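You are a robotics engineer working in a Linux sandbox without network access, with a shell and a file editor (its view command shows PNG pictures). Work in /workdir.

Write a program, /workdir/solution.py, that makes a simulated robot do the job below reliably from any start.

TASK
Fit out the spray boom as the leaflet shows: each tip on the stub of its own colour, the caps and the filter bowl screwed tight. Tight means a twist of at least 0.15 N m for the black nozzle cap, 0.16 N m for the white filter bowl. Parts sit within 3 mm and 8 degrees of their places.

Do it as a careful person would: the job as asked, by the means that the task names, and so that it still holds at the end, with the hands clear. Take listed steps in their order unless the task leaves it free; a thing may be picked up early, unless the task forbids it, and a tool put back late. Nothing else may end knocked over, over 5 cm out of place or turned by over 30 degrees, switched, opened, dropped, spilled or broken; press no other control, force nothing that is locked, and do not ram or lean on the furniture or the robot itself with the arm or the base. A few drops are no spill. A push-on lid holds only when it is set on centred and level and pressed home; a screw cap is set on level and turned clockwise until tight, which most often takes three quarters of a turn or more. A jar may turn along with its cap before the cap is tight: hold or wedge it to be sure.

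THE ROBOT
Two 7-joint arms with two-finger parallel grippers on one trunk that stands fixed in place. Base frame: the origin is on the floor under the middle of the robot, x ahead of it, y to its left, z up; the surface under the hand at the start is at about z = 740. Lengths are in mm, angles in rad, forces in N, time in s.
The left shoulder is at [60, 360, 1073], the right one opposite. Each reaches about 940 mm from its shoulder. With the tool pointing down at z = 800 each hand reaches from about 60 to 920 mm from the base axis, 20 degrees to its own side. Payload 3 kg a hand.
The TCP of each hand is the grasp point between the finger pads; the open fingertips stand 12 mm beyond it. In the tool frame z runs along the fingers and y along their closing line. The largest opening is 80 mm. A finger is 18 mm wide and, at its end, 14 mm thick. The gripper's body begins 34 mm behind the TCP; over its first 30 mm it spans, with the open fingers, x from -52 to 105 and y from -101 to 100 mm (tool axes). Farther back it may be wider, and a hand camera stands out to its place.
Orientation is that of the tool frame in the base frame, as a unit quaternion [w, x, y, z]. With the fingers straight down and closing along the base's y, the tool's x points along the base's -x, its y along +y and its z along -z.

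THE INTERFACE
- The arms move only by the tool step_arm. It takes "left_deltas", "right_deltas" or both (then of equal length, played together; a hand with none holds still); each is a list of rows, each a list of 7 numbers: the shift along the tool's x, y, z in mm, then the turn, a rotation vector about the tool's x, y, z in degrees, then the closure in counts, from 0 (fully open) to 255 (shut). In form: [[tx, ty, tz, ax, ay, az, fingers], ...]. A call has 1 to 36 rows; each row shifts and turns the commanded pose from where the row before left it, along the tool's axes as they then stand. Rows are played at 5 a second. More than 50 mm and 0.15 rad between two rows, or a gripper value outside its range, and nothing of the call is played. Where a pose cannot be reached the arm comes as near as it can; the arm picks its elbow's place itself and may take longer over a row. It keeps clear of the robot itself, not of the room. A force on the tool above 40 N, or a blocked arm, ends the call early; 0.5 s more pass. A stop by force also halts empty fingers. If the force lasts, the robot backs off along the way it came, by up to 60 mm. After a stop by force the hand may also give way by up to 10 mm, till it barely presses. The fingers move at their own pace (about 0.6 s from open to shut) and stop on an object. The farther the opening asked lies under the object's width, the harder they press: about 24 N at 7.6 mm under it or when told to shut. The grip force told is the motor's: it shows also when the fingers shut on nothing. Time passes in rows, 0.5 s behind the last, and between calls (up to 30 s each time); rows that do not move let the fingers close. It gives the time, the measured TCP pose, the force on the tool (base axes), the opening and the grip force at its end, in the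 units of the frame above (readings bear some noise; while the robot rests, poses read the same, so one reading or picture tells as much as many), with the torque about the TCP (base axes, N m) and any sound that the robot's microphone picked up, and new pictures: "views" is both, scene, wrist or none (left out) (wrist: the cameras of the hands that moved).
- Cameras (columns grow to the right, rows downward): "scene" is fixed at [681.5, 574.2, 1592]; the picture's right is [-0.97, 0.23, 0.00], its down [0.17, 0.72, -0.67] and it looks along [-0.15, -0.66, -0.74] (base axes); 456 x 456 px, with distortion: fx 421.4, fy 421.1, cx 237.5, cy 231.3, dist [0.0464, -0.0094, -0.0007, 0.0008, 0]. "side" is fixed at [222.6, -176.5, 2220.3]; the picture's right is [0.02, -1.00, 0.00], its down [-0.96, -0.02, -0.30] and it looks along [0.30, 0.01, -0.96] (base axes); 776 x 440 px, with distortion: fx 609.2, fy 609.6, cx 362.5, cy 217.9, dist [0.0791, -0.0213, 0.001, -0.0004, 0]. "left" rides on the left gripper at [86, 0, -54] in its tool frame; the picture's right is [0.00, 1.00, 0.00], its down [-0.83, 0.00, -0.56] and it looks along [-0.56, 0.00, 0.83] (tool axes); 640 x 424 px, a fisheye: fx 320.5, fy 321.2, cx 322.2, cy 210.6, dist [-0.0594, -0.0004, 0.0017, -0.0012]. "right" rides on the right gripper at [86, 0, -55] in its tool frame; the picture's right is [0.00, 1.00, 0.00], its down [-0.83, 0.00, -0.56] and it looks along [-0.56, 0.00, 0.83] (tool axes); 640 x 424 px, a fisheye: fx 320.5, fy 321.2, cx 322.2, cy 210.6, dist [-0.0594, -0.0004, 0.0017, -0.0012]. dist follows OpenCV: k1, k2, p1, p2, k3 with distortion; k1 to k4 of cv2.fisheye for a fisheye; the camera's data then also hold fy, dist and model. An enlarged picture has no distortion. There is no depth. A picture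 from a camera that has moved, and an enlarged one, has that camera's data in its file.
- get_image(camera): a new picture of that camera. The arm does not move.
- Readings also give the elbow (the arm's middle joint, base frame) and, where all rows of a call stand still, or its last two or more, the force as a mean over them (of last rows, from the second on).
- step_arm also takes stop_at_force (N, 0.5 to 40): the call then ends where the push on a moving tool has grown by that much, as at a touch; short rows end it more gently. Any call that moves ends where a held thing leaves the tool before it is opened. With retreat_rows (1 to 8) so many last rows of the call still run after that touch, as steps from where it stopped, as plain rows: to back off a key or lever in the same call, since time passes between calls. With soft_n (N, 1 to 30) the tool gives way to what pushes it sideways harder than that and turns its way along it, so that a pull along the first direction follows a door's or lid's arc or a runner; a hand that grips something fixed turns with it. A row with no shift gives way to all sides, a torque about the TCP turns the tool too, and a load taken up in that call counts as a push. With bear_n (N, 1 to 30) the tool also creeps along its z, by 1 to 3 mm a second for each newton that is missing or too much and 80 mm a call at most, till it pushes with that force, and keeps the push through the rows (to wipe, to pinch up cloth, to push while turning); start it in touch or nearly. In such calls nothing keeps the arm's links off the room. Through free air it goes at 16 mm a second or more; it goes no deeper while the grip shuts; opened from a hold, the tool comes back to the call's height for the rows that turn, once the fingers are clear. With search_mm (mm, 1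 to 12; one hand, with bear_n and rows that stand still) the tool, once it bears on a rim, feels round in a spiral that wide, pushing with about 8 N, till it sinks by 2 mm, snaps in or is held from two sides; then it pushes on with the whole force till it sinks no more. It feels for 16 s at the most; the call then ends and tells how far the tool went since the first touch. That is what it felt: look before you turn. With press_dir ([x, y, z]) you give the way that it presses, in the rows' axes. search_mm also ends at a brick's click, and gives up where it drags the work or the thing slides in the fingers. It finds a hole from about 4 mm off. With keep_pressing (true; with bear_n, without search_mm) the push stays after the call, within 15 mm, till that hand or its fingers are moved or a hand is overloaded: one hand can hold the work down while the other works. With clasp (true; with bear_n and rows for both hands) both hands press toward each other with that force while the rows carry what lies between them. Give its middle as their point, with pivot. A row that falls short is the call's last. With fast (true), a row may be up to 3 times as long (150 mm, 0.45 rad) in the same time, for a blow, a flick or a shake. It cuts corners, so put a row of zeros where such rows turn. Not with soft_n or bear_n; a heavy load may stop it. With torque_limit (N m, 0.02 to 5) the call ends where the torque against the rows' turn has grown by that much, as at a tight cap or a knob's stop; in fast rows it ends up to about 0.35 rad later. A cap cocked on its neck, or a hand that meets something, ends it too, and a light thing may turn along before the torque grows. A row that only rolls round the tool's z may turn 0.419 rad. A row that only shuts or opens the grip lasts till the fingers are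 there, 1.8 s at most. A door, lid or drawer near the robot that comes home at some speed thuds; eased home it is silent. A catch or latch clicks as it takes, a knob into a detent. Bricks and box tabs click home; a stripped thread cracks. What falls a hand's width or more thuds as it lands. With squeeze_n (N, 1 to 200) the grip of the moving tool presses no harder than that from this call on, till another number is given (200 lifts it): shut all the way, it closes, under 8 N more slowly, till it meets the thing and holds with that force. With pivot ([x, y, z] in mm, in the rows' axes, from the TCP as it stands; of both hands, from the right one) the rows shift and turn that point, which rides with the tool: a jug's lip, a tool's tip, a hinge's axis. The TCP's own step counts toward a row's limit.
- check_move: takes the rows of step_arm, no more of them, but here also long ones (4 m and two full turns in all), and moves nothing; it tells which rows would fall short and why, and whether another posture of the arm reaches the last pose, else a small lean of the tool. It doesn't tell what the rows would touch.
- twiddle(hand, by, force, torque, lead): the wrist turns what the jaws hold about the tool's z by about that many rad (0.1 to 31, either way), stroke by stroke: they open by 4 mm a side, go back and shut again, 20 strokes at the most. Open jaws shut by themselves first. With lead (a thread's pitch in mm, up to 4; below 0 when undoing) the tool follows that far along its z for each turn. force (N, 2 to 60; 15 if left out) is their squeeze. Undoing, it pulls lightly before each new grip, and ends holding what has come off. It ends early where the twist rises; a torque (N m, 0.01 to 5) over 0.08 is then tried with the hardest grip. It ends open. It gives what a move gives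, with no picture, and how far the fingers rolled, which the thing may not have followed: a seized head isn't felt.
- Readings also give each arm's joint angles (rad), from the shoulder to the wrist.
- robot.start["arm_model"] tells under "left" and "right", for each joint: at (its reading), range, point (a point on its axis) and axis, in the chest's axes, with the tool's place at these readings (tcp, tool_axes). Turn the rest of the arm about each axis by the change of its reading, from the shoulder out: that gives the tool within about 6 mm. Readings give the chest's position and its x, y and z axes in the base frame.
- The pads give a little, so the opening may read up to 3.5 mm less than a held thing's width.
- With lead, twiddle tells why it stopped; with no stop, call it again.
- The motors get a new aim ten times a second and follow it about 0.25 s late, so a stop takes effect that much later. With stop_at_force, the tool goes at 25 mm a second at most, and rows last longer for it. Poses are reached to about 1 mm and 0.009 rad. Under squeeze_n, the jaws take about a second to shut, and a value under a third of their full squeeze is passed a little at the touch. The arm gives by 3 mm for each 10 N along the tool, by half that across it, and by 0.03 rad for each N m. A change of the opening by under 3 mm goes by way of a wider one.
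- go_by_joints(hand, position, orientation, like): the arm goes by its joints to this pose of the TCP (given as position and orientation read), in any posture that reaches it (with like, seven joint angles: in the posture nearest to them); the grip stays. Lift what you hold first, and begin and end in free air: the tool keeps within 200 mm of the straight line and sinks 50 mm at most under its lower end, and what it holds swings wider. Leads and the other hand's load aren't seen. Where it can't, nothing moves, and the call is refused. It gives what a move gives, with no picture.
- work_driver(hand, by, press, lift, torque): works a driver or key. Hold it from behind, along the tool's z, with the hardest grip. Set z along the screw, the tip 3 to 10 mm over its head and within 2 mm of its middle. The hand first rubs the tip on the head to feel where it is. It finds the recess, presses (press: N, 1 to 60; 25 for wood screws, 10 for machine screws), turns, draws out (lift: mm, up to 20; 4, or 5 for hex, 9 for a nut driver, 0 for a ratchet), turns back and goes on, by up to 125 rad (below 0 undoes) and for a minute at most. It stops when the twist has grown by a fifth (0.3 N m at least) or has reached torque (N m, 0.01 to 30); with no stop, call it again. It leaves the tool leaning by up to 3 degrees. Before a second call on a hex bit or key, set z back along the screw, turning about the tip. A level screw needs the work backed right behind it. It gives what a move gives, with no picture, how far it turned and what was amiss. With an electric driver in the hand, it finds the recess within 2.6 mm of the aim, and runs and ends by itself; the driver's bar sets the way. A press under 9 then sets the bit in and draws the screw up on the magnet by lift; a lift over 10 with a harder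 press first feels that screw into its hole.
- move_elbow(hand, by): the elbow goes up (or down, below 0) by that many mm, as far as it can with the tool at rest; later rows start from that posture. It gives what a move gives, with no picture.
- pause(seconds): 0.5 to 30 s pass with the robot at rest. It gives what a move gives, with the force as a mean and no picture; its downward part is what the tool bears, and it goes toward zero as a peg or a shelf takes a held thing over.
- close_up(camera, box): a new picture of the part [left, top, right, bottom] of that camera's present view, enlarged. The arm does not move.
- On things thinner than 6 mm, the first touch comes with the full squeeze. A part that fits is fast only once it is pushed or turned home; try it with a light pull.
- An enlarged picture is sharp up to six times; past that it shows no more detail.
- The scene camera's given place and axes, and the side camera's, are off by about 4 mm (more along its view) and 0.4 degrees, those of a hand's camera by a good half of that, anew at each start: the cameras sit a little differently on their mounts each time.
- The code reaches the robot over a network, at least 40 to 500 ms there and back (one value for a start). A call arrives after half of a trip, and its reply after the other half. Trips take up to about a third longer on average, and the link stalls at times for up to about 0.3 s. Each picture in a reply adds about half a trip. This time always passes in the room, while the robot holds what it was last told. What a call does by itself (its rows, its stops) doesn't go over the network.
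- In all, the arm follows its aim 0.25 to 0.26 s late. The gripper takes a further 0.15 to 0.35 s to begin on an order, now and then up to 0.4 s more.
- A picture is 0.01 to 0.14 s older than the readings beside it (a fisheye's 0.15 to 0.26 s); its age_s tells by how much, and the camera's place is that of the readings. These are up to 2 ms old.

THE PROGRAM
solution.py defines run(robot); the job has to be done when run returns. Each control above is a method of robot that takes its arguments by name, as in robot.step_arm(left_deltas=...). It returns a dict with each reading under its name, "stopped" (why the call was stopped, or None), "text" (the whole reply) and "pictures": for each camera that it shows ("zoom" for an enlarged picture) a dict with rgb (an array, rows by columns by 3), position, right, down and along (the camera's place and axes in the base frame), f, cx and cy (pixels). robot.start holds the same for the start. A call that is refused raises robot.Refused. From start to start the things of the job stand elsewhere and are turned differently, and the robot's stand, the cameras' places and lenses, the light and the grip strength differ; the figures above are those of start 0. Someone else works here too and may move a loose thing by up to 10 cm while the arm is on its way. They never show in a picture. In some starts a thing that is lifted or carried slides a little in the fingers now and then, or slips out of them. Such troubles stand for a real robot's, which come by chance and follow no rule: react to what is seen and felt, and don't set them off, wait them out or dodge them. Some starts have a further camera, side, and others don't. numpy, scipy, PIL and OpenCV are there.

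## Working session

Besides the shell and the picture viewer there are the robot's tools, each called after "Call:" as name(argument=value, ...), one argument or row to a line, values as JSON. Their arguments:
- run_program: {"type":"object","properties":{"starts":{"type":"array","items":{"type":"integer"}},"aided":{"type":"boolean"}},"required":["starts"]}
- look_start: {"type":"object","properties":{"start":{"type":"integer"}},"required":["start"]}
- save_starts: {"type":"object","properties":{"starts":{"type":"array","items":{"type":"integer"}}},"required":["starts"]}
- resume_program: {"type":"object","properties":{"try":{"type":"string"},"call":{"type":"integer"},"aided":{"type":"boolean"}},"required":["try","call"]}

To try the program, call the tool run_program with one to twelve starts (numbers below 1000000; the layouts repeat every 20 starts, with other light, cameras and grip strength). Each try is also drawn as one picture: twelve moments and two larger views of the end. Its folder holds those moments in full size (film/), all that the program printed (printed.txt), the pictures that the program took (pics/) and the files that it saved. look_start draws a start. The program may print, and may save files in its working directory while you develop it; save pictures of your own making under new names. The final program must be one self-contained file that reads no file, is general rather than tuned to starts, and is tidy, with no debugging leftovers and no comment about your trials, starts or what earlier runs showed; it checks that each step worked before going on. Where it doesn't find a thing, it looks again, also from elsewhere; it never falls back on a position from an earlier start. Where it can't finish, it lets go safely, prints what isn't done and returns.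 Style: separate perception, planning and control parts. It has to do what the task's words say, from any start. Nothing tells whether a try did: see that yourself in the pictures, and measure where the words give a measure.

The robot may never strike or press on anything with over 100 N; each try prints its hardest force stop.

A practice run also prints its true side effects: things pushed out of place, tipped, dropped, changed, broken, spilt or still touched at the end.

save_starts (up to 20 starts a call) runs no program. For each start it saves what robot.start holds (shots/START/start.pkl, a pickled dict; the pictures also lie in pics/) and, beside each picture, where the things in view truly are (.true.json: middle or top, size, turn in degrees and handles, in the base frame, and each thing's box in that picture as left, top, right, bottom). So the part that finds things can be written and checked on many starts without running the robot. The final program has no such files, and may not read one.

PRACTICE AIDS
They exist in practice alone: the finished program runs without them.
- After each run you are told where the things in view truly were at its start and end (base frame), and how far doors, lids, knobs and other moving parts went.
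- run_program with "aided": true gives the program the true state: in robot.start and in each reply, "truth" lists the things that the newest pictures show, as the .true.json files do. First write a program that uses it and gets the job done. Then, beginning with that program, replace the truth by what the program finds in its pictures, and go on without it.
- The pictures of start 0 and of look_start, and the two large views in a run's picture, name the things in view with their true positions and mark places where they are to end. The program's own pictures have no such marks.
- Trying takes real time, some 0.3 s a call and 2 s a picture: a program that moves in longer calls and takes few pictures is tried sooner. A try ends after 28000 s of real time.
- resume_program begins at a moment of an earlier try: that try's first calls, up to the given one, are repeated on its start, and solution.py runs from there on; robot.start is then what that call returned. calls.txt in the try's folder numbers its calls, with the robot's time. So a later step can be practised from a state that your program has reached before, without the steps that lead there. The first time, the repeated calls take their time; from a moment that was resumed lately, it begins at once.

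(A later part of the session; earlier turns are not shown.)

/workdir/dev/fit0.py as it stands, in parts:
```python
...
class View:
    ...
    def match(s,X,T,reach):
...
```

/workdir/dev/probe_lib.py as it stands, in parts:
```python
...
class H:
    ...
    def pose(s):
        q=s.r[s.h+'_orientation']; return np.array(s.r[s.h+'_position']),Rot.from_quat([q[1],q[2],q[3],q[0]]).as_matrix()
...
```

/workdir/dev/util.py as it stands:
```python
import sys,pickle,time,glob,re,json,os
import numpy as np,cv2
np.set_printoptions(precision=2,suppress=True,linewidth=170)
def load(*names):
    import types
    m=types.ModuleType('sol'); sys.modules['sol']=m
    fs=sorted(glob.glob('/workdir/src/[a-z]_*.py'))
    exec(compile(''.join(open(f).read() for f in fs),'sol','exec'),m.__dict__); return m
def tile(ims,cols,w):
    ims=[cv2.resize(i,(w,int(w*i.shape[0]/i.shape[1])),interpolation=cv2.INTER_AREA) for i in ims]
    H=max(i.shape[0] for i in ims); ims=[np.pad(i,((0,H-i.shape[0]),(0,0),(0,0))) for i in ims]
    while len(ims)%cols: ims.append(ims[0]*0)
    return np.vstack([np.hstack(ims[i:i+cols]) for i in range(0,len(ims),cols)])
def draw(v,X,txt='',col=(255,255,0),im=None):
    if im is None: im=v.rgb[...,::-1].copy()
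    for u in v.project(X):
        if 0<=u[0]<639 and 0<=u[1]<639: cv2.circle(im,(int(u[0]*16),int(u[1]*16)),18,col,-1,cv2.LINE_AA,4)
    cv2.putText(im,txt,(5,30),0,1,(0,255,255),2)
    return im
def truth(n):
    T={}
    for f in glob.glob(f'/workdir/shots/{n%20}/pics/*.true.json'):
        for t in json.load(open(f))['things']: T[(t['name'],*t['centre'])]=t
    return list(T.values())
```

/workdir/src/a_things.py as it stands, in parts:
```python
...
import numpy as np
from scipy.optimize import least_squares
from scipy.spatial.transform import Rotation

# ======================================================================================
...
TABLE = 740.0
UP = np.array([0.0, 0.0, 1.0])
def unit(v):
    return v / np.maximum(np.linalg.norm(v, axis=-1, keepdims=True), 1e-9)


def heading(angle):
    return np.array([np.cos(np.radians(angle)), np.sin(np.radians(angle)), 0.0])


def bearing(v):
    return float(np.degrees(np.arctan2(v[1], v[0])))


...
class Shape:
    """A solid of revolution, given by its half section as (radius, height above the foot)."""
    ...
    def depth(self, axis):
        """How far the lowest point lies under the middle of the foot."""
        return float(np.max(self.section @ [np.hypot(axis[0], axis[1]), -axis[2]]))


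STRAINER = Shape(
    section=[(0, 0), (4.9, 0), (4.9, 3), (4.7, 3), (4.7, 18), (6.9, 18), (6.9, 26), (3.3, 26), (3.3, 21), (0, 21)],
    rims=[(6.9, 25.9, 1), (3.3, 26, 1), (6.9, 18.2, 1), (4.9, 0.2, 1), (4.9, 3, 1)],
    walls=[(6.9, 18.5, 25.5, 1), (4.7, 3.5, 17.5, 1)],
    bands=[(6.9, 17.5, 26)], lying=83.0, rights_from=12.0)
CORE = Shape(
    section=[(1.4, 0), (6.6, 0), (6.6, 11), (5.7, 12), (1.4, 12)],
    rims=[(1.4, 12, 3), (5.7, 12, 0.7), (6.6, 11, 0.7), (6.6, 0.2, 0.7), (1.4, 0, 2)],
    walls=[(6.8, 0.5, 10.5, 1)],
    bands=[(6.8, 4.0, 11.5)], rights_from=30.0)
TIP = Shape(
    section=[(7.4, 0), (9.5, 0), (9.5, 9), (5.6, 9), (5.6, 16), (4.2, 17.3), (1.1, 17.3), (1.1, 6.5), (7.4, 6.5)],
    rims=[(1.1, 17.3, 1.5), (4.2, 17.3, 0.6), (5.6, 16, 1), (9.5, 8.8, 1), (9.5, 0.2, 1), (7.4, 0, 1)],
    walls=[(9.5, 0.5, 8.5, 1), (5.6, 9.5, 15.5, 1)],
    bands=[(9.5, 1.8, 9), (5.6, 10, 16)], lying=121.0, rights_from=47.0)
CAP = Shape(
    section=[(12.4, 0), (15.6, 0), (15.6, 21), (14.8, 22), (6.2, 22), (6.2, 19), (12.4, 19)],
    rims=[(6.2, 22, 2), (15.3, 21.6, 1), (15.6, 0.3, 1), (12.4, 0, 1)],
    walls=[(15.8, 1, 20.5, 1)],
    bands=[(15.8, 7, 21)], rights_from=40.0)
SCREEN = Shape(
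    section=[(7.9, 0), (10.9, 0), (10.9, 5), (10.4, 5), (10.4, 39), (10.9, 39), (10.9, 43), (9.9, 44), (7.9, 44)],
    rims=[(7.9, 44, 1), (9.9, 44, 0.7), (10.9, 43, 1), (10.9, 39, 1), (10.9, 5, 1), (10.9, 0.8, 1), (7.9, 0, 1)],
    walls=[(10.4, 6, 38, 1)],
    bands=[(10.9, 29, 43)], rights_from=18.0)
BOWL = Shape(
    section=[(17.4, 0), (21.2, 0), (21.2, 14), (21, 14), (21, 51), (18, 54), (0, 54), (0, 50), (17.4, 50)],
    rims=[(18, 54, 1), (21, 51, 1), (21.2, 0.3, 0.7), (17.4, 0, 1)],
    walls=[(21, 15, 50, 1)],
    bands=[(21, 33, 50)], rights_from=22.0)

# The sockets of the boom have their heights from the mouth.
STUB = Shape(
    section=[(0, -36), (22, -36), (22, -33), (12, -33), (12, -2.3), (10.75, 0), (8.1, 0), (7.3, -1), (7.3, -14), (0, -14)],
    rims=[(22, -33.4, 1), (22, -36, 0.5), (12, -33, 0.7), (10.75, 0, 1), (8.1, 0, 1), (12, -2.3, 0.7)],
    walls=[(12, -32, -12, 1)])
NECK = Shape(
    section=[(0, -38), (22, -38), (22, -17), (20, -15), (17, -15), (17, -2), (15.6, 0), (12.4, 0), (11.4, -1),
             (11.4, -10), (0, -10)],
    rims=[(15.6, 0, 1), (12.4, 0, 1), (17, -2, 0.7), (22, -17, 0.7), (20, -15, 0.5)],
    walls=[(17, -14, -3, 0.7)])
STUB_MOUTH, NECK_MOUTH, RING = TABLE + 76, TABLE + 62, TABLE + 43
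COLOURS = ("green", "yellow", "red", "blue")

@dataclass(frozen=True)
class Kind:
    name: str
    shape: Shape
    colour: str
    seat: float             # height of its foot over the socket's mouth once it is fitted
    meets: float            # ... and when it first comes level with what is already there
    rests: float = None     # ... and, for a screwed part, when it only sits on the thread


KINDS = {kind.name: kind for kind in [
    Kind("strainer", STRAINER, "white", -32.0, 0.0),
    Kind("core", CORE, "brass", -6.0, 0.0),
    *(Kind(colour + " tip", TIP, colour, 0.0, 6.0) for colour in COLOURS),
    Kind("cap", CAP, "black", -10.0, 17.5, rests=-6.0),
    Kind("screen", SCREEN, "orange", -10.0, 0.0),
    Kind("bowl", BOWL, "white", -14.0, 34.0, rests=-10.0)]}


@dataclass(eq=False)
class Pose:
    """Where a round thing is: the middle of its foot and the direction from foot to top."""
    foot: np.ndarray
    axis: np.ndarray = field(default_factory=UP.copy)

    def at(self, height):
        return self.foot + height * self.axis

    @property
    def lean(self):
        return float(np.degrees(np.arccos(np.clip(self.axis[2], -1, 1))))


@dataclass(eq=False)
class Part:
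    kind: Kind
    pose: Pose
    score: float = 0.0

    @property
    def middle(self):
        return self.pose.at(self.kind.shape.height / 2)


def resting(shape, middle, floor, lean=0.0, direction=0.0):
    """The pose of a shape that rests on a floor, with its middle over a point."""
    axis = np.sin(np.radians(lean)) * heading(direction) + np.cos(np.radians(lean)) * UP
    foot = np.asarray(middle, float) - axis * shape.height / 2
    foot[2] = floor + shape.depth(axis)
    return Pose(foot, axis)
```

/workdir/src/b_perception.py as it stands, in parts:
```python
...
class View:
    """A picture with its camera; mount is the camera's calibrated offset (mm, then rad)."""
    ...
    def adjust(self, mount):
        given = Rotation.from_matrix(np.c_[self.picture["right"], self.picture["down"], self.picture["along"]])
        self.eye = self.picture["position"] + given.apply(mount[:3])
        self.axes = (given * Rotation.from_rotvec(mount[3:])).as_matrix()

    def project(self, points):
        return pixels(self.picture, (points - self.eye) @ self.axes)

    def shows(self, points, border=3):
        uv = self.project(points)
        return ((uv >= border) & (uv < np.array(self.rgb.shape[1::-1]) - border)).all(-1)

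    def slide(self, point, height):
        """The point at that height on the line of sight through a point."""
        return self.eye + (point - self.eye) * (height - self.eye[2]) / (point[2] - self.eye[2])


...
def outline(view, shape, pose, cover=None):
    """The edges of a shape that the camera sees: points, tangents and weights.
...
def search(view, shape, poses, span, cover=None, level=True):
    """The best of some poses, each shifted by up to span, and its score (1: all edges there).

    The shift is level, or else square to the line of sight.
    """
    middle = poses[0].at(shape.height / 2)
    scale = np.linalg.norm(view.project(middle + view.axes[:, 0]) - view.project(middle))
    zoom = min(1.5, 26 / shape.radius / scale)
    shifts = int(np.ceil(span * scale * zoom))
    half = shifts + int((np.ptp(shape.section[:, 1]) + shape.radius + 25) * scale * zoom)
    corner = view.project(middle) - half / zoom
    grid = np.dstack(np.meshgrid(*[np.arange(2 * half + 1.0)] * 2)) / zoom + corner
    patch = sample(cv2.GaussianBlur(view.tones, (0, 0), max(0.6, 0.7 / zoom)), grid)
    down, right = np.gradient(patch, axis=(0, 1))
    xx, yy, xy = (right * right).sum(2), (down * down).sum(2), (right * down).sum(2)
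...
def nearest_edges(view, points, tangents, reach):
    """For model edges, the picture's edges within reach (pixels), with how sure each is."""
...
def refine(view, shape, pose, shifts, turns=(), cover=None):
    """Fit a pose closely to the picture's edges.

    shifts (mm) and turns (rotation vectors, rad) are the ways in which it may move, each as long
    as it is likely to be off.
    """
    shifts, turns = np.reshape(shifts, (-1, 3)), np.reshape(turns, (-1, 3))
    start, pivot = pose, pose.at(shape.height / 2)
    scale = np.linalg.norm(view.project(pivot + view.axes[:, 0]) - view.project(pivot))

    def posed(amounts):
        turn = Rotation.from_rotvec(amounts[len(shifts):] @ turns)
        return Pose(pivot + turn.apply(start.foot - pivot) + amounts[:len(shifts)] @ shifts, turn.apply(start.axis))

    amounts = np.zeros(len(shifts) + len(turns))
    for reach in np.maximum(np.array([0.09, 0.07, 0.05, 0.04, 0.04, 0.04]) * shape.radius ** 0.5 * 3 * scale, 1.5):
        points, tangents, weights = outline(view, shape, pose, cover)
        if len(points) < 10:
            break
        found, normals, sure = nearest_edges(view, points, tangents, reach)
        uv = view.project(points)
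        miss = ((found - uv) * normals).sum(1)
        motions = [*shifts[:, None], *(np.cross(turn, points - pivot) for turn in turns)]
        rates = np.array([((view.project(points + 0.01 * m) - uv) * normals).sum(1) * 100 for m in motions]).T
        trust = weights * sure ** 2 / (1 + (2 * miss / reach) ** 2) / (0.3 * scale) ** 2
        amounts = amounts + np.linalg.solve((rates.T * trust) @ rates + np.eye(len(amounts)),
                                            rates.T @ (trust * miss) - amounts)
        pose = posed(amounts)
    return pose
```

View /workdir/dev/m.png

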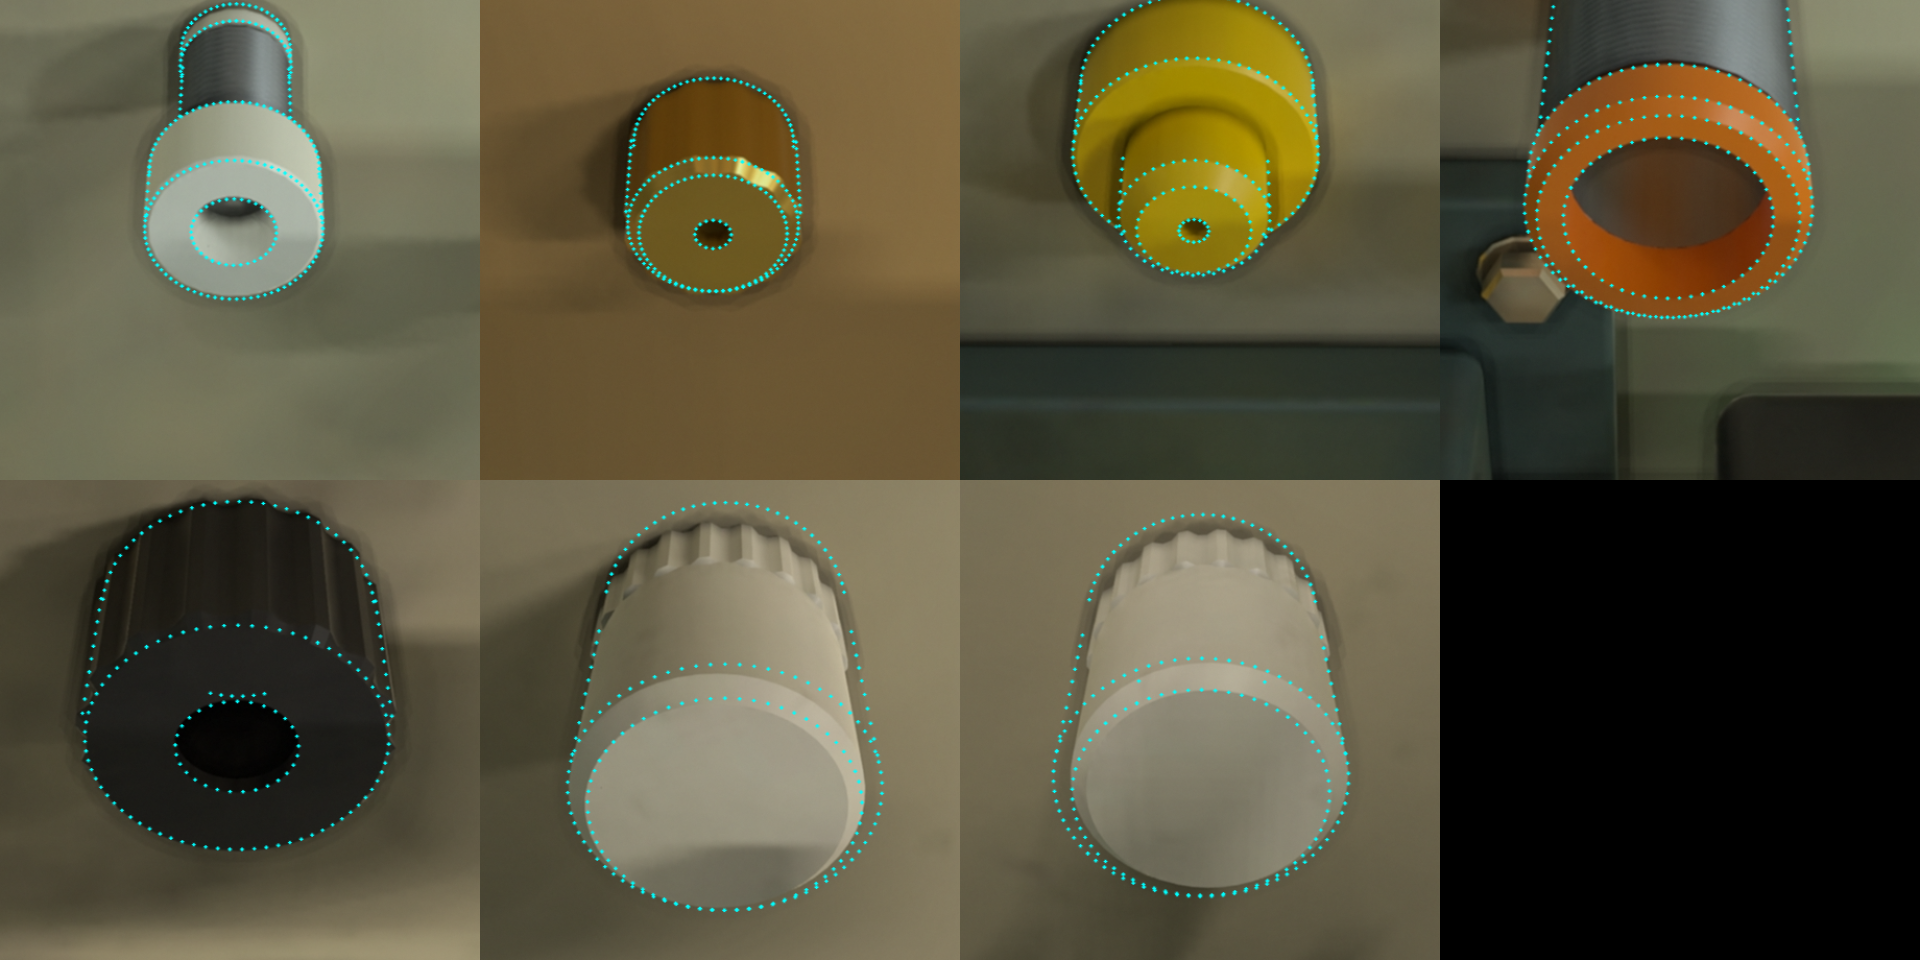

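```bash
cd /workdir/dev; cat > shapefit.py <<'EOF'
from util import *
def shapefit(S,sh,groups,free_z=False,reaches=(1.5,1.2,.9,.6,.5,.4,.3,.3)):
    """groups: list of (pose,[views]); fits rims (r,z), wall radii and the poses' xy"""
    x=np.r_[np.ravel([r[:2] for r in sh.rims]),[w[0] for w in sh.walls],np.ravel([g[0].foot for g in groups])].astype(float); x0=x.copy(); nr=len(sh.rims); nw=len(sh.walls)
    import copy
    for reach in reaches:
        A=[];b=[];cnt=np.zeros(nr+nw); st=np.zeros(nr+nw)
        for gi,(p,views) in enumerate(groups):
            o=2*nr+nw+3*gi; pose=S.Pose(x[o:o+3].copy(),p.axis)
            for v in views:
                sc=np.linalg.norm(v.project(pose.foot+v.axes[:,0])-v.project(pose.foot))
                for j in range(nr+nw):
                    s=copy.copy(sh); s.rims=[(*sh.rims[j][:2],1)] if j<nr else []; s.walls=[(*sh.walls[j-nr][:3],1)] if j>=nr else []
                    try: P,T,w=S.outline(v,s,pose)
                    except ValueError: continue
                    if not len(P): continue
                    rel=P-pose.foot; rad=S.unit(rel-np.outer(rel@pose.axis,pose.axis))
                    P=P+(rad*(x[2*j]-x0[2*j])+pose.axis*(x[2*j+1]-x0[2*j+1]) if j<nr else rad*(x[nr+j]-x0[nr+j]))
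                    f,n,sure=S.nearest_edges(v,P,T,max(1.5,reach*sc)); uv=v.project(P); miss=((f-uv)*n).sum(1)/sc
                    rate=lambda m:((v.project(P+.01*m)-uv)*n).sum(1)*100/sc
                    J=np.zeros((len(P),len(x)))
                    if j<nr: J[:,2*j]=rate(rad); J[:,2*j+1]=rate(pose.axis)
                    else: J[:,nr+j]=rate(rad)
                    for k in range(3): J[:,o+k]=rate(np.eye(3)[k])
                    w=sure/np.sqrt(1+(2*miss/reach)**2)/.3; A.append(J*w[:,None]); b.append(miss*w); cnt[j]+=len(P); st[j]+=(w*.3).sum()
        pr=np.r_[np.ones(2*nr+nw)*2,np.tile([.3,.3,100],len(groups))]
        x=x+np.linalg.lstsq(np.vstack(A+[np.diag(pr)]),np.concatenate(b+[pr*(x0-x)]),rcond=None)[0]
    for j in range(nr): print('  rim',sh.rims[j][:2],'->',x[2*j:2*j+2],int(cnt[j]),'%.2f'%(st[j]/max(cnt[j],1)))
    for j in range(nw): print('  wall',sh.walls[j][0],'-> %.2f'%x[2*nr+j],int(cnt[nr+j]),'%.2f'%(st[nr+j]/max(cnt[nr+j],1)))
    return x[2*nr+nw:].reshape(-1,3)
if __name__=='__main__':
    S=load(); m=np.array([1.9,-.8,1.8,-.0045,-.006,0.003])
    B=S.Shape([(17.4, 0), (21.2, 0), (21.2, 14), (19.8, 14), (19.8, 51), (17.2, 54), (0, 54), (0, 50), (17.4, 50)],[(17.2,54,1),(19.8,51,1),(20.8,1,1),(20.5,14,1)],[(19.8,15,50,1),(21,2,13,1)])
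    V=[S.View(z,m) for run in ('006','015') for t,h,P,z,r in pickle.load(open(f'../runs/{run}_start0/D.pkl','rb')) if t in('bowl','bowl_pre','bowl_grip')]
    print(shapefit(S,B,[(S.Pose(np.array([768,-574.5,740.])),V[3:5]),(S.Pose(np.array([768,-574.5,740.])),V[:3])],reaches=(2,2,1.5,1.2,1,.8,.6,.5)))
EOF
python3 shapefit.py
```

```text
  rim (17.2, 54) -> [17.98 50.36] 305 0.61
  rim (19.8, 51) -> [20.59 47.31] 316 0.68
  rim (20.8, 1) -> [20.76  1.  ] 15 0.66
  rim (20.5, 14) -> [21.39 14.25] 187 0.43
  wall 19.8 -> 20.60 106 0.81
  wall 21 -> 21.00 0 0.00
[[ 769.17 -574.84  740.  ]
 [ 769.33 -575.    740.  ]]
```

```bash
cd /workdir/src; python3 - <<'EOF'
s=open('a_things.py').read()
a=s.index('BOWL = Shape('); b=s.index('# The sockets of the boom')
s=s[:a]+'''BOWL = Shape(
    section=[(17.4, 0), (21.2, 0), (21.2, 14), (20.6, 14), (20.6, 47.2), (18, 50), (0, 50), (0, 47), (17.4, 47)],
    rims=[(18, 50.2, 1), (20.6, 47.2, 1), (21, 0.5, 0.7), (17.4, 0, 1)],
    walls=[(20.6, 15, 46, 1)],
    bands=[(21.2, 30, 46), (21.2, 12, 28)], rights_from=22.0)

'''+s[b:]
s=s.replace("bands=[(10.9, 29, 43)]","bands=[(10.9, 29, 43)]")
a=s.index('@dataclass(frozen=True)\nclass Kind'); b=s.index('@dataclass(eq=False)\nclass Pose')
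s=s[:a]+'''@dataclass(frozen=True)
class Kind:
    """A kind of part. The heights are those of its foot over the mouth of its socket."""
    name: str
    shape: Shape
    colour: str
    meets: float            # where it comes level with what is already there
    guided: float           # from where on it may be let go
    seat: float             # where it rests when it is let go
    tight: float = None     # where it is when it has been screwed down


KINDS = {kind.name: kind for kind in [
    *(Kind(colour + " tip", TIP, colour, 6.0, 3.0, 0.0) for colour in COLOURS),
    Kind("screen", SCREEN, "orange", 0.0, -5.0, -10.0),
    Kind("bowl", BOWL, "white", 34.0, -4.0, -7.5, tight=-12.0),
    Kind("strainer", STRAINER, "white", 0.0, -15.5, -32.0),
    Kind("core", CORE, "brass", 0.0, -2.0, -6.0),
    Kind("cap", CAP, "black", 17.5, -3.0, -6.0, tight=-10.0)]}

# The leaflet's steps, each as a list of (kind, socket).
STEPS = [[("strainer", colour) for colour in COLOURS],
         [("core", colour) for colour in COLOURS],
         [(colour + " tip", colour) for colour in COLOURS],
         [("cap", colour) for colour in COLOURS],
         [("screen", "filter")],
         [("bowl", "filter")]]


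'''+s[b:]
s+='''

@dataclass(eq=False)
class Socket:
    name: str
    shape: Shape
    mouth: np.ndarray
    filled: float = 0.0     # how high its parts stand over the mouth


class Trouble(Exception):
    """A step did not work."""


class Bench:
    """What is known of the workplace. Its own axes start at the filter neck: ahead and left.

    Obstacles are upright blocks: rows of x, y, angle, half length, half width, rounding, top.
    """

    PLATE = (0, 0, 34, 138, 0, 8)
    FITTINGS = [(0, 0, 0, 186, 8, 32), (0, 196, 10, 8, 0, 36), (0, -196, 10, 8, 0, 36),
                (0, 117, 14, 8, 0, 39), (0, -117, 14, 8, 0, 39), (28, 0, 10, 10, 0, 35), (45, 0, 9, 0, 6, 31),
                *((ahead, left, 0, 0, 5, 13) for ahead in (-26, 26) for left in (-130, 130))]
    LEAFLET_LEAN = 30.0

    def __init__(self, stubs):
        self.sockets = {colour: Socket(colour, STUB, mouth) for colour, mouth in stubs.items()}
        self.sockets["filter"] = Socket("filter", NECK, np.r_[np.mean(list(stubs.values()), 0)[:2], NECK_MOUTH])
        self.wall = -np.inf     # how far left the wall on the right is
        self.leaflet = None     # middle of its front edge, the way it faces away, half its width
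        self.boards = []
        self.bare = np.zeros((0, 3))
        self.parts = []

    @property
    def angle(self):
        mouths = sorted((socket.mouth for socket in self.sockets.values()), key=lambda mouth: mouth[1])
        return bearing(mouths[-1] - mouths[0]) - 90

    def place(self, ahead, left, height=TABLE):
        ahead, left = np.asarray(ahead, float)[..., None], np.asarray(left, float)[..., None]
        origin = np.r_[self.sockets["filter"].mouth[:2], height]
        return origin + ahead * heading(self.angle) + left * heading(self.angle + 90)

    def _block(self, ahead, left, length, width, rounding, height):
        return [*self.place(ahead, left)[:2], self.angle, length, width, rounding, TABLE + height]

    def floors(self):
        return [self._block(*self.PLATE), *self.boards]

    def boom(self):
        blocks = [self._block(*fitting) for fitting in self.FITTINGS]
        for socket in self.sockets.values():
            x, y, z = socket.mouth
            stem = (12 if socket.shape is STUB else 17) + 4 * (socket.filled > 0)
            blocks += [[x, y, 0, 0, 0, 22, RING + 2], [x, y, 0, 0, 0, stem, z + socket.filled]]
        return blocks

    def obstacles(self, without=None):
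        return np.array(self.floors() + self.boom() + [block_of(part) for part in self.parts if part is not without])

    def floor_at(self, point):
        floors = np.array(self.floors())
        return float(np.max(floors[beside(point[None], floors)[0] < 3.5, 6], initial=TABLE))

    def from_screens(self, points):
        """Distance of points from the wall and the leaflet; below zero behind them."""
        distance = (points - self.place(0, 0)) @ heading(self.angle + 90) - self.wall
        if self.leaflet is not None:
            middle, away, half_width = self.leaflet
            lean = np.radians(self.LEAFLET_LEAN)
            before = (middle - points) @ (np.cos(lean) * away - np.sin(lean) * UP)
            aside = np.abs((points - middle) @ np.cross(UP, away)) - half_width
            distance = np.minimum(distance, np.maximum(before, aside))
        return distance


def block_of(part):
    shape, pose = part.kind.shape, part.pose
    top = pose.foot[2] + shape.depth(-pose.axis)
    length = np.hypot(*pose.axis[:2]) * shape.height / 2
    if length < 2:
        return [*part.middle[:2], 0, 0, 0, shape.radius, top]
    return [*part.middle[:2], bearing(pose.axis), length, shape.radius, 1, top]


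def beside(points, blocks):
    """Level distance of each point from each block; below zero over it."""
    x, y, angle, length, width, rounding, _ = blocks.T
    dx, dy = points[:, :1] - x, points[:, 1:2] - y
    cos, sin = np.cos(np.radians(angle)), np.sin(np.radians(angle))
    u, v = np.abs(dx * cos + dy * sin) - length, np.abs(dy * cos - dx * sin) - width
    return np.hypot(np.maximum(u, 0), np.maximum(v, 0)) + np.minimum(np.maximum(u, v), 0) - rounding
'''
open('a_things.py','w').write(s)
s=open('b_perception.py').read()
s=s.replace('''    def slide(self, point, height):
        """The point at that height on the line of sight through a point."""
        return self.eye + (point - self.eye) * (height - self.eye[2]) / (point[2] - self.eye[2])
''','''    def point(self, uv, height):
        """The point at that height which a pixel of an enlarged picture shows."""
        ray = self.axes @ np.r_[(np.asarray(uv) - [self.picture["cx"], self.picture["cy"]]) / self.focal, 1]
        return self.eye + ray * (height - self.eye[2]) / ray[2]

    def scale(self, point):
        """Pixels to the mm at a point."""
        return float(np.linalg.norm(self.project(point + self.axes[:, 0]) - self.project(point)))
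''')
s=s.replace("scale = np.linalg.norm(view.project(middle + view.axes[:, 0]) - view.project(middle))","scale = view.scale(middle)")
s=s.replace("scale = np.linalg.norm(view.project(pivot + view.axes[:, 0]) - view.project(pivot))","scale = view.scale(pivot)")
s+='''

def locate(view, bench, kind, near, span, enough=1.0):
    """The loose part of a kind near a point: standing, upside down or lying, as it fits best."""
    shape = kind.shape
    pixel = view.project(near)
    floor = bench.floor_at(near)
    stances = [[(0, 0)], [(shape.lying, direction) for direction in range(0, 360, 12)]]
    if shape is not SCREEN:
        stances.append([(180, 0)])
    best = Part(kind, None, -1.0)
    for stance, handicap in zip(stances, (0.0, 0.04, 0.06)):
        if best.score < enough:
            height = resting(shape, near, floor, stance[0][0]).at(shape.height / 2)[2]
            poses = [resting(shape, view.point(pixel, height), floor, *angles) for angles in stance]
            pose, score = search(view, shape, poses, span)
            if score - handicap > best.score:
                best = Part(kind, pose, score - handicap)
    rise = bench.floor_at(best.middle) - floor
    if rise:
        best.pose.foot += view.point(view.project(best.middle), best.middle[2] + rise) - best.middle
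        best.pose, best.score = search(view, shape, [best.pose], 3)
    best.pose = refine(view, shape, best.pose, 2 * np.eye(3)[:2], [0.15 * UP] if 10 < best.pose.lean < 170 else [])
    return best


def locate_held(view, shape, expected, closing):
    """The pose of a part between fingers that close along a direction, and its score."""
    middle = expected.at(shape.height / 2)
    sight = unit(middle - view.eye)
    square = np.cross(sight, closing)
    pose, score = search(view, shape, [expected], 9, level=False)
    slid = []
    for pitch in (-40, -30, -20, -12, -6, 0, 6, 12, 20, 30, 40):
        axis = Rotation.from_rotvec(np.radians(pitch) * closing).apply(expected.axis)
        slid += [Pose(middle + depth * sight - axis * shape.height / 2, axis) for depth in (-4, 0, 4, 8)]
    other, other_score = search(view, shape, slid, 9, level=False)
    if other_score > score + 0.1:
        pose, score = other, other_score
    pose = refine(view, shape, pose, [square, closing, 0.15 * sight], [0.03 * closing])
    if abs((pose.at(shape.height / 2) - middle) @ square) > 0.8 or pose.axis @ expected.axis < np.cos(np.radians(3)):
        pose = refine(view, shape, pose, [square, closing, 2 * sight], [0.1 * closing])
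    return pose, score


def locate_fitted(view, kind, socket):
    """The pose of a part in or on a socket, and its score."""
    lowest = kind.seat if kind.tight is None else kind.tight
    poses = [Pose(socket.mouth + rise * UP) for rise in np.arange(lowest - 1, kind.meets + 1)]
    cover = (socket.shape, socket.mouth)
    pose, score = search(view, kind.shape, poses, 0.5, cover)
    pose = Pose(np.r_[socket.mouth[:2], pose.foot[2]])
    return refine(view, kind.shape, pose, np.diag([0.1, 0.1, 1.0]), cover=cover), score


def calibrate(sightings, sockets):
    """Offsets of the hand cameras, and the sockets' exact places, from (hand, socket, view)s."""
    hands = sorted({hand for hand, _, _ in sightings})
    mounts = {hand: np.zeros(6) for hand in hands}
    heights = np.array([socket.mouth[2] for socket in sockets])

    def apply(values):
        mounts.update(zip(hands, values[:6 * len(hands)].reshape(-1, 6)))
        for socket, mouth in zip(sockets, values[6 * len(hands):].reshape(-1, 3)):
            socket.mouth = mouth.copy()

    def misses(values):
        apply(values)
        out = [(np.array([socket.mouth[2] for socket in sockets]) - heights) / 0.15]
        out += [mount / [3, 3, 3, 0.005, 0.005, 0.005] for mount in mounts.values()]
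        for hand, socket, view, local in seen:
            view.adjust(mounts[hand])
            miss, sight = view.eye + view.axes @ local - socket.mouth, unit(view.axes @ local)
            out.append((miss - 0.8 * sight * (sight @ miss)) * 1500 / np.linalg.norm(local))
        return np.concatenate(out)

    for span in (12, 3, 2):
        seen = []
        for hand, socket, view in sightings:
            view.adjust(mounts[hand])
            pose, score = search(view, socket.shape, [Pose(socket.mouth)], span)
            if score > 0.35:
                pose = refine(view, socket.shape, pose, 3 * np.eye(3))
                seen.append((hand, socket, view, (pose.foot - view.eye) @ view.axes))
        values = np.concatenate([*mounts.values(), *(socket.mouth for socket in sockets)])
        fit = least_squares(misses, values, loss="soft_l1", f_scale=2.0, x_scale="jac")
        apply(fit.x)
    if {socket for _, socket, _, _ in seen} != set(sockets) or len(seen) < 0.7 * len(sightings):
        raise Trouble("the boom's stubs are not clear in the pictures")
    return mounts, float(np.sqrt(np.mean(fit.fun ** 2)))


# ---- Colours: what is where on the bench

def tints(view):
    """Red and blue against green, and brightness, as logarithms."""
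    red, green, blue = np.log(cv2.GaussianBlur(view.rgb, (0, 0), 1.0).astype(np.float32) + 4).transpose(2, 0, 1)
    return np.dstack([red - green, blue - green, (red + green + blue) / 3])


def table_tint(view):
    """The commonest colour of a picture that shows mostly table."""
    values = tints(view)[::4, ::4].reshape(-1, 3)
    counts, reds, blues = np.histogram2d(values[:, 0], values[:, 1], np.linspace(-0.6, 0.6, 81))
    row, column = np.unravel_index(cv2.GaussianBlur(counts, (0, 0), 1.0).argmax(), counts.shape)
    return np.array([reds[row:row + 2].mean(), blues[column:column + 2].mean()])


def colour_masks(view, tint):
    """Which pixels have which colour, judged against the table's own."""
    values = tints(view)
    few = values[::4, ::4].reshape(-1, 3)
    table = np.r_[tint, np.median(few[:, 2])]
    for _ in range(3):
        close = few[np.abs(few[:, :2] - table[:2]).max(1) < 0.06]
        if len(close) > 500:
            table = np.median(close, 0)
    red, blue, bright = (values - table).transpose(2, 0, 1)
    return {
        "table": (np.abs(red) < 0.07) & (blue > -0.11) & (blue < 0.055) & (bright > -0.8),
        "white": (np.abs(red + 0.04) < 0.1) & (blue > 0.055) & (blue < 0.22) & (bright > -0.42),
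        "black": (np.abs(red + 0.02) < 0.12) & (blue > 0.045) & (bright < -0.55),
        "wood": (np.abs(red - 0.19) < 0.1) & (blue < -0.15) & (blue > -0.45),
        "brass": (np.abs(red - 0.21) < 0.13) & (blue < -0.47) & (blue > -1.1),
        "yellow": (np.abs(red - 0.14) < 0.16) & (blue < -1.1),
        "orange": (red > 0.36) & (red < 0.9) & (blue < -0.4),
        "red": (red > 0.65) & (blue > -0.35),
        "green": (red < -0.5) & (blue < 0.05),
        "blue": (red < -0.22) & (blue > 0.5)}


def blobs(view, mask, height):
    """The patches of a mask, largest first, as (place at that height, area in square mm)."""
    mask = cv2.morphologyEx(mask.astype(np.uint8), cv2.MORPH_OPEN, np.ones((3, 3)))
    _, _, stats, centres = cv2.connectedComponentsWithStats(mask)
    places = [view.point(centre, height) for centre in centres[1:]]
    areas = [size / view.scale(place) ** 2 for size, place in zip(stats[1:, 4], places)]
    return sorted(zip(places, areas), key=lambda blob: -blob[1])


def find_stubs(pictures):
    """The mouth of each stub, roughly, from (view, masks) that show the coloured rings."""
    stubs = {}
    for colour in COLOURS:
        found = []
        for view, masks in pictures:
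            for place, area in blobs(view, masks[colour], RING)[:3]:
                if area > 450:
                    found.append(search(view, STUB, [Pose(np.r_[place[:2], STUB_MOUTH])], 14))
        pose, score = max(found, key=lambda match: match[1], default=(None, 0))
        if score < 0.3:
            raise Trouble(f"the {colour} stub is not in sight")
        stubs[colour] = pose.foot
    spread = np.linalg.svd(list(stubs.values()) - np.mean(list(stubs.values()), 0))[1]
    if spread[1] > 15 or not 230 < spread[0] < 290:
        raise Trouble("the stubs that were found do not make a boom")
    return stubs


def chart(pictures, points, names):
    """For points over the table: which of them are in sight, and which show which colours."""
    seen = np.zeros(points.shape[:2], bool)
    shown = {name: seen.copy() for name in names}
    for view, masks in pictures:
        inside = view.shows(points)
        columns, rows = np.round(view.project(points[inside])).astype(int).T
        seen |= inside
        for name in names:
            shown[name][inside] |= masks[name][rows, columns]
    return seen, shown


def find_wall(pictures, bench):
    """How far to the right bare table is seen."""
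    lefts = np.arange(-250, -900, -4.0)
    _, shown = chart(pictures, bench.place(*np.meshgrid(np.arange(-160, 60, 4.0), lefts)), ["table"])
    ends = np.flatnonzero(shown["table"].mean(1) < 0.15)
    return float(lefts[ends[0] if len(ends) else -1])


def map_bench(pictures, bench):
    """Enter the bare table, the wooden boards and the leaflet."""
    cell = 2.0
    grid = bench.place(*np.meshgrid(np.arange(-330, 440, cell), np.arange(bench.wall + 20, 660, cell)), TABLE + 10)
    _, shown = chart(pictures, grid, ["table", "wood", "white"])
    table = cv2.morphologyEx(shown["table"].astype(np.uint8), cv2.MORPH_OPEN, np.ones((3, 3)))
    bench.bare = grid[::10, ::10][cv2.erode(table, np.ones((21, 21)), borderValue=0)[::10, ::10] > 0] - 10 * UP

    def patches(mask, least):
        mask = cv2.morphologyEx((mask & (table == 0)).astype(np.uint8), cv2.MORPH_CLOSE, np.ones((3, 3)))
        _, labels, stats, _ = cv2.connectedComponentsWithStats(cv2.morphologyEx(mask, cv2.MORPH_OPEN, np.ones((7, 7))))
        return [labels == k for k in np.argsort(-stats[:, 4]) if k and stats[k, 4] * cell ** 2 > least]

    bench.boards = []
    for patch in patches(shown["wood"], 4000):
        (x, y), (length, width), angle = cv2.minAreaRect(grid[patch][:, :2].astype(np.float32))
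        height = 20 if min(length, width) > 85 else 12
        bench.boards.append([x, y, angle, length / 2, width / 2, 0, TABLE + height])
    for patch in patches(shown["white"], 8000)[:1]:
        rows = np.flatnonzero(patch.any(1))
        front = grid[rows, patch[rows].argmax(1)]
        slope, offset, _, _ = theilslopes(front[:, 0], front[:, 1], method="joint")
        along = front[np.abs(front[:, 0] - offset - slope * front[:, 1]) < 10, 1]
        middle = (along.min() + along.max()) / 2
        bench.leaflet = (np.array([offset + slope * middle, middle, TABLE + 4]), unit(np.array([1, -slope, 0])),
                         max(np.ptp(along) / 2, 205.0) + 5)


def blot(view, free, corners):
    """Take what a convex body hides out of a mask."""
    if ((corners - view.eye) @ view.axes[:, 2] > 20).all():
        hull = cv2.convexHull(np.round(view.project(corners)).astype(np.int32))
        cv2.fillConvexPoly(free, hull, 0)


def corners_of(block, margin, bottom=TABLE):
    x, y, angle, length, width, rounding, top = block
    turns = np.radians(np.arange(15, 360, 30))
    u = np.sign(np.cos(turns)) * length + (rounding + margin) * np.cos(turns)
    v = np.sign(np.sin(turns)) * width + (rounding + margin) * np.sin(turns)
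    ring = np.outer(u, heading(angle)) + np.outer(v, heading(angle + 90)) + [x, y, 0]
    return np.vstack([ring + (top + margin) * UP, ring + bottom * UP])


def find_parts(view, masks, bench):
    """The loose parts that a wide picture shows."""
    free = np.ones(view.rgb.shape[:2], np.uint8)
    for block in bench.boom():
        blot(view, free, corners_of(block, 2, min(block[6], TABLE + 16)))
    if bench.leaflet is not None:
        middle, away, half_width = bench.leaflet
        rise = 200 * (UP + np.tan(np.radians(bench.LEAFLET_LEAN)) * away)
        blot(view, free, np.array([middle + side * half_width * np.cross(UP, away) + up * rise
                                   for side in (-1, 1) for up in (0, 1)]))
    parts = []
    for kind in KINDS.values():
        size = np.pi * kind.shape.radius ** 2
        for place, area in blobs(view, masks[kind.colour] & (free > 0), TABLE + 0.7 * kind.shape.height):
            column, row = view.project(place).astype(int)
            if not 0.25 < area / size < 3.2 or not free[row, column] or bench.from_screens(place) < 0:
                continue
            place = view.point((column, row), place[2] + bench.floor_at(place) - TABLE)
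            part = locate(view, bench, kind, place, 6 + kind.shape.height / 4, enough=0.55)
            if part.score > (0.25 if kind.shape is TIP else 0.4):
                parts.append(part)
                blot(view, free, corners_of(block_of(part), 1.5, bench.floor_at(part.middle)))
    return parts


def merge_parts(parts):
    """Of several sightings of one place, keep the clearest."""
    kept = []
    for part in sorted(parts, key=lambda part: -part.score):
        gaps = [np.linalg.norm((part.middle - other.middle)[:2]) / (part.kind.shape.radius + other.kind.shape.radius)
                for other in kept]
        if min(gaps, default=np.inf) > 0.9:
            kept.append(part)
    return kept
'''
open('b_perception.py','w').write(s)
s=open('a_things.py').read()
s=s.replace("from scipy.optimize import least_squares\nfrom scipy.spatial.transform import Rotation\n","from scipy.optimize import least_squares, linear_sum_assignment\nfrom scipy.spatial.transform import Rotation\nfrom scipy.stats import theilslopes\n")
open('a_things.py','w').write(s)
EOF
cat > ../dev/t_survey.py <<'EOF'
from util import *
S=load(); ims=[]
fs=sorted(glob.glob('../runs/01[01]_start*/D.pkl'),key=lambda f:int(re.findall(r'start(\d+)',f)[0]))
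if len(sys.argv)>1: fs=[f for f in fs if re.findall(r'start(\d+)',f)[0] in sys.argv[1:]]
for f in fs:
    n=int(re.findall(r'start(\d+)',f)[0]); D=pickle.load(open(f,'rb')); t0=time.time()
    V=[]
    for h,z in D: z=dict(z); z['rgb']=z['rgb'][:590]; V.append((h,S.View(z)))
    tint={h:S.table_tint([v for hh,v in V if hh==h][2]) for h in('left','right')}
    P=[(v,S.colour_masks(v,tint[h])) for h,v in V]
    b=S.Bench(S.find_stubs(P)); b.wall=S.find_wall(P,b); S.map_bench(P,b)
    allp=[p for v,m in P for p in S.find_parts(v,m,b)]; parts=S.merge_parts(allp)
    print(n,'neck',b.sockets['filter'].mouth[:2].round(),'ang %.1f'%b.angle,'wall',b.wall,'leaf',b.leaflet and (b.leaflet[0][:2].round(),round(S.bearing(b.leaflet[1])),round(b.leaflet[2])),'boards',[np.round(x).astype(int)[[3,4,6]].tolist() for x in b.boards],len(b.bare),'%.0fs'%(time.time()-t0))
    cnt={k:sum(p.kind.name==k for p in parts) for k in S.KINDS}
    bad={k:c for k,c in cnt.items() if c!=(4 if k in('strainer','core','cap') else 1)}
    errs=[]
    for t in truth(n):
        if t['name'].split()[-1] not in 'strainer core tip cap screen bowl'.split(): continue
        c=[p for p in parts if p.kind.name.split()[-1]==t['name'].split()[-1] and np.linalg.norm(p.middle[:2]-t['centre'][:2])<12]
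        if not c: print('   MISSED',t['name'],t['centre'],t['tilt']); continue
        errs.append(np.linalg.norm(c[0].middle-t['centre']))
        if abs(c[0].pose.lean-t['tilt'])>10 or errs[-1]>6: print('   OFF',t['name'],t['centre'],t['tilt'],c[0].middle,c[0].pose.lean,c[0].score)
    print('   err max %.1f'%max(errs),'min score %.2f'%min(p.score for p in parts),bad,[(p.kind.name,p.middle.round().tolist(),round(p.pose.lean),round(p.score,2)) for p in parts if p.kind.name in bad and p.score<.6])
EOF
cd ../dev; python3 t_survey.py
```

```text
0 neck [ 648. -110.] ang 0.5 wall -626.0 leaf (array([906., -50.]), 3, 215) boards [[58, 98, 760], [29, 99, 752]] 1362 14s
   OFF brass swirl core [692.0, 173.0, 766.0] 0 [685.51 172.64 766.  ] 0.0 0.7176970839500427
   err max 6.5 min score 0.42 {'cap': 6} [('cap', [626.0, -229.0, 764.0], 90, 0.49), ('cap', [667.0, -67.0, 764.0], 90, 0.42)]
1 neck [602. -57.] ang -0.3 wall -626.0 leaf (array([874., -59.]), 0, 214) boards [[99, 59, 760], [30, 102, 752]] 1063 10s
   err max 5.9 min score 0.42 {'cap': 6} [('cap', [625.0, -155.0, 764.0], 90, 0.44), ('cap', [627.0, 31.0, 764.0], 90, 0.42)]
2 neck [648. -60.] ang 0.2 wall -626.0 leaf (array([ 906., -143.]), -1, 213) boards [[96, 57, 760], [99, 29, 752]] 1327 10s
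   err max 4.6 min score 0.45 {'cap': 6} [('cap', [627.0, -153.0, 764.0], 90, 0.52), ('cap', [667.0, -11.0, 764.0], 90, 0.45)]
3 neck [700. -61.] ang 0.7 wall -626.0 leaf None boards [[62, 99, 760], [29, 101, 752]] 1304 17s
   err max 4.5 min score 0.40 {'strainer': 5, 'cap': 8} [('strainer', [988.0, 114.0, 746.0], 83, 0.53), ('cap', [710.0, -10.0, 764.0], 90, 0.44), ('cap', [316.0, -7.0, 756.0], 90, 0.42), ('cap', [314.0, -269.0, 756.0], 90, 0.41), ('cap', [317.0, 294.0, 756.0], 90, 0.4)]
4 neck [597. -62.] ang -0.1 wall -622.0 leaf (array([853., -93.]), 1, 210) boards [[97, 58, 760], [102, 30, 752]] 1078 7s
   OFF brass swirl core [705.0, 189.0, 766.0] 0 [702.12 183.7  766.  ] 0.0 0.7345260977745056
   err max 6.0 min score 0.44 {'cap': 6} [('cap', [624.0, 31.0, 764.0], 90, 0.48), ('cap', [620.0, -171.0, 764.0], 90, 0.44)]
6 neck [ 649. -161.] ang -0.3 wall -622.0 leaf (array([894., -60.]), 0, 210) boards [[97, 58, 760], [100, 30, 752]] 1097 13s
   err max 5.5 min score 0.42 {'cap': 8} [('cap', [671.0, -122.0, 764.0], 90, 0.59), ('cap', [674.0, -282.0, 764.0], 90, 0.51), ('cap', [627.0, -184.0, 764.0], 90, 0.42), ('cap', [676.0, -52.0, 764.0], 90, 0.42)]
7 neck [652. -60.] ang -0.7 wall -622.0 leaf (array([ 907., -117.]), -7, 210) boards [[95, 60, 760], [102, 31, 752]] 1083 11s
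   err max 4.4 min score 0.48 {'cap': 7} [('cap', [636.0, -22.0, 764.0], 90, 0.57), ('cap', [636.0, -102.0, 764.0], 90, 0.53), ('cap', [674.0, -105.0, 764.0], 90, 0.48)]
9 neck [600. -59.] ang -0.0 wall -626.0 leaf (array([829., -29.]), -1, 210) boards [[60, 99, 760], [102, 30, 752]] 1015 9s
   err max 3.9 min score 0.43 {'cap': 6} [('cap', [625.0, -153.0, 764.0], 90, 0.45), ('cap', [628.0, 38.0, 764.0], 90, 0.43)]
10 neck [ 698. -209.] ang 0.1 wall -622.0 leaf None boards [[97, 59, 760], [28, 101, 752]] 1124 11s
   err max 3.6 min score 0.41 {'bowl': 2, 'strainer': 5, 'cap': 7} [('cap', [786.0, -658.0, 751.0], 0, 0.6), ('cap', [773.0, -589.0, 751.0], 0, 0.57), ('bowl', [685.0, -308.0, 769.0], 90, 0.51), ('cap', [416.0, 423.0, 756.0], 90, 0.5), ('cap', [472.0, 423.0, 756.0], 90, 0.45), ('strainer', [670.0, -343.0, 761.0], 180, 0.45), ('cap', [549.0, 423.0, 756.0], 90, 0.41)]
12 neck [ 649. -109.] ang -0.3 wall -622.0 leaf (array([884.,   8.]), -5, 211) boards [[98, 58, 760], [101, 31, 752]] 1088 9s
   err max 4.0 min score 0.48 {'bowl': 2, 'cap': 6} [('bowl', [623.0, -60.0, 769.0], 90, 0.53), ('cap', [673.0, -230.0, 764.0], 90, 0.48)]
13 neck [699. -61.] ang -0.8 wall -622.0 leaf (array([ 938., -102.]), -4, 210) boards [[58, 97, 760], [101, 29, 752]] 1122 11s
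   err max 4.1 min score 0.41 {'bowl': 2, 'strainer': 5, 'cap': 6} [('cap', [677.0, -98.0, 764.0], 90, 0.54), ('cap', [677.0, -24.0, 764.0], 90, 0.53), ('strainer', [668.0, -192.0, 761.0], 0, 0.46), ('bowl', [974.0, 144.0, 761.0], 90, 0.41)]
15 neck [598.  39.] ang -0.1 wall -622.0 leaf (array([869.,  38.]), 3, 213) boards [[97, 57, 760], [102, 30, 752]] 1028 9s
   OFF green nozzle tip [590.0, -251.0, 748.0] 180 [ 595.39 -245.31  748.59] 121.0 0.6225620722770691
   err max 7.9 min score 0.42 {'cap': 8} [('cap', [629.0, 91.0, 764.0], 90, 0.46), ('cap', [628.0, -40.0, 764.0], 90, 0.45), ('cap', [630.0, -74.0, 764.0], 90, 0.43), ('cap', [625.0, 136.0, 764.0], 90, 0.42)]
17 neck [599. -60.] ang -0.9 wall -622.0 leaf (array([874., -29.]), -1, 213) boards [[97, 57, 760], [101, 30, 752]] 1071 8s
   OFF brass swirl core [472.0, 153.0, 766.0] 0 [476.49 148.85 766.  ] 0.0 0.7580844163894653
   err max 6.1 min score 0.40 {'cap': 6} [('cap', [623.0, -157.0, 764.0], 90, 0.43), ('cap', [629.0, 29.0, 764.0], 90, 0.4)]
18 neck [ 648. -111.] ang -0.3 wall -626.0 leaf (array([881.,  -5.]), 5, 214) boards [[59, 98, 760], [101, 31, 752]] 1332 9s
   err max 4.5 min score 0.41 {'cap': 7} [('cap', [625.0, -232.0, 764.0], 90, 0.49), ('cap', [627.0, -73.0, 764.0], 90, 0.42), ('cap', [666.0, -71.0, 764.0], 90, 0.41)]
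19 neck [598. -59.] ang -0.2 wall -622.0 leaf (array([860., -99.]), 1, 210) boards [[97, 59, 760], [100, 28, 752]] 1059 7s
   err max 4.6 min score 0.41 {'bowl': 2, 'cap': 6} [('bowl', [883.0, -335.0, 761.0], 90, 0.43), ('cap', [624.0, -158.0, 764.0], 90, 0.43), ('cap', [621.0, 34.0, 764.0], 90, 0.41)]
```

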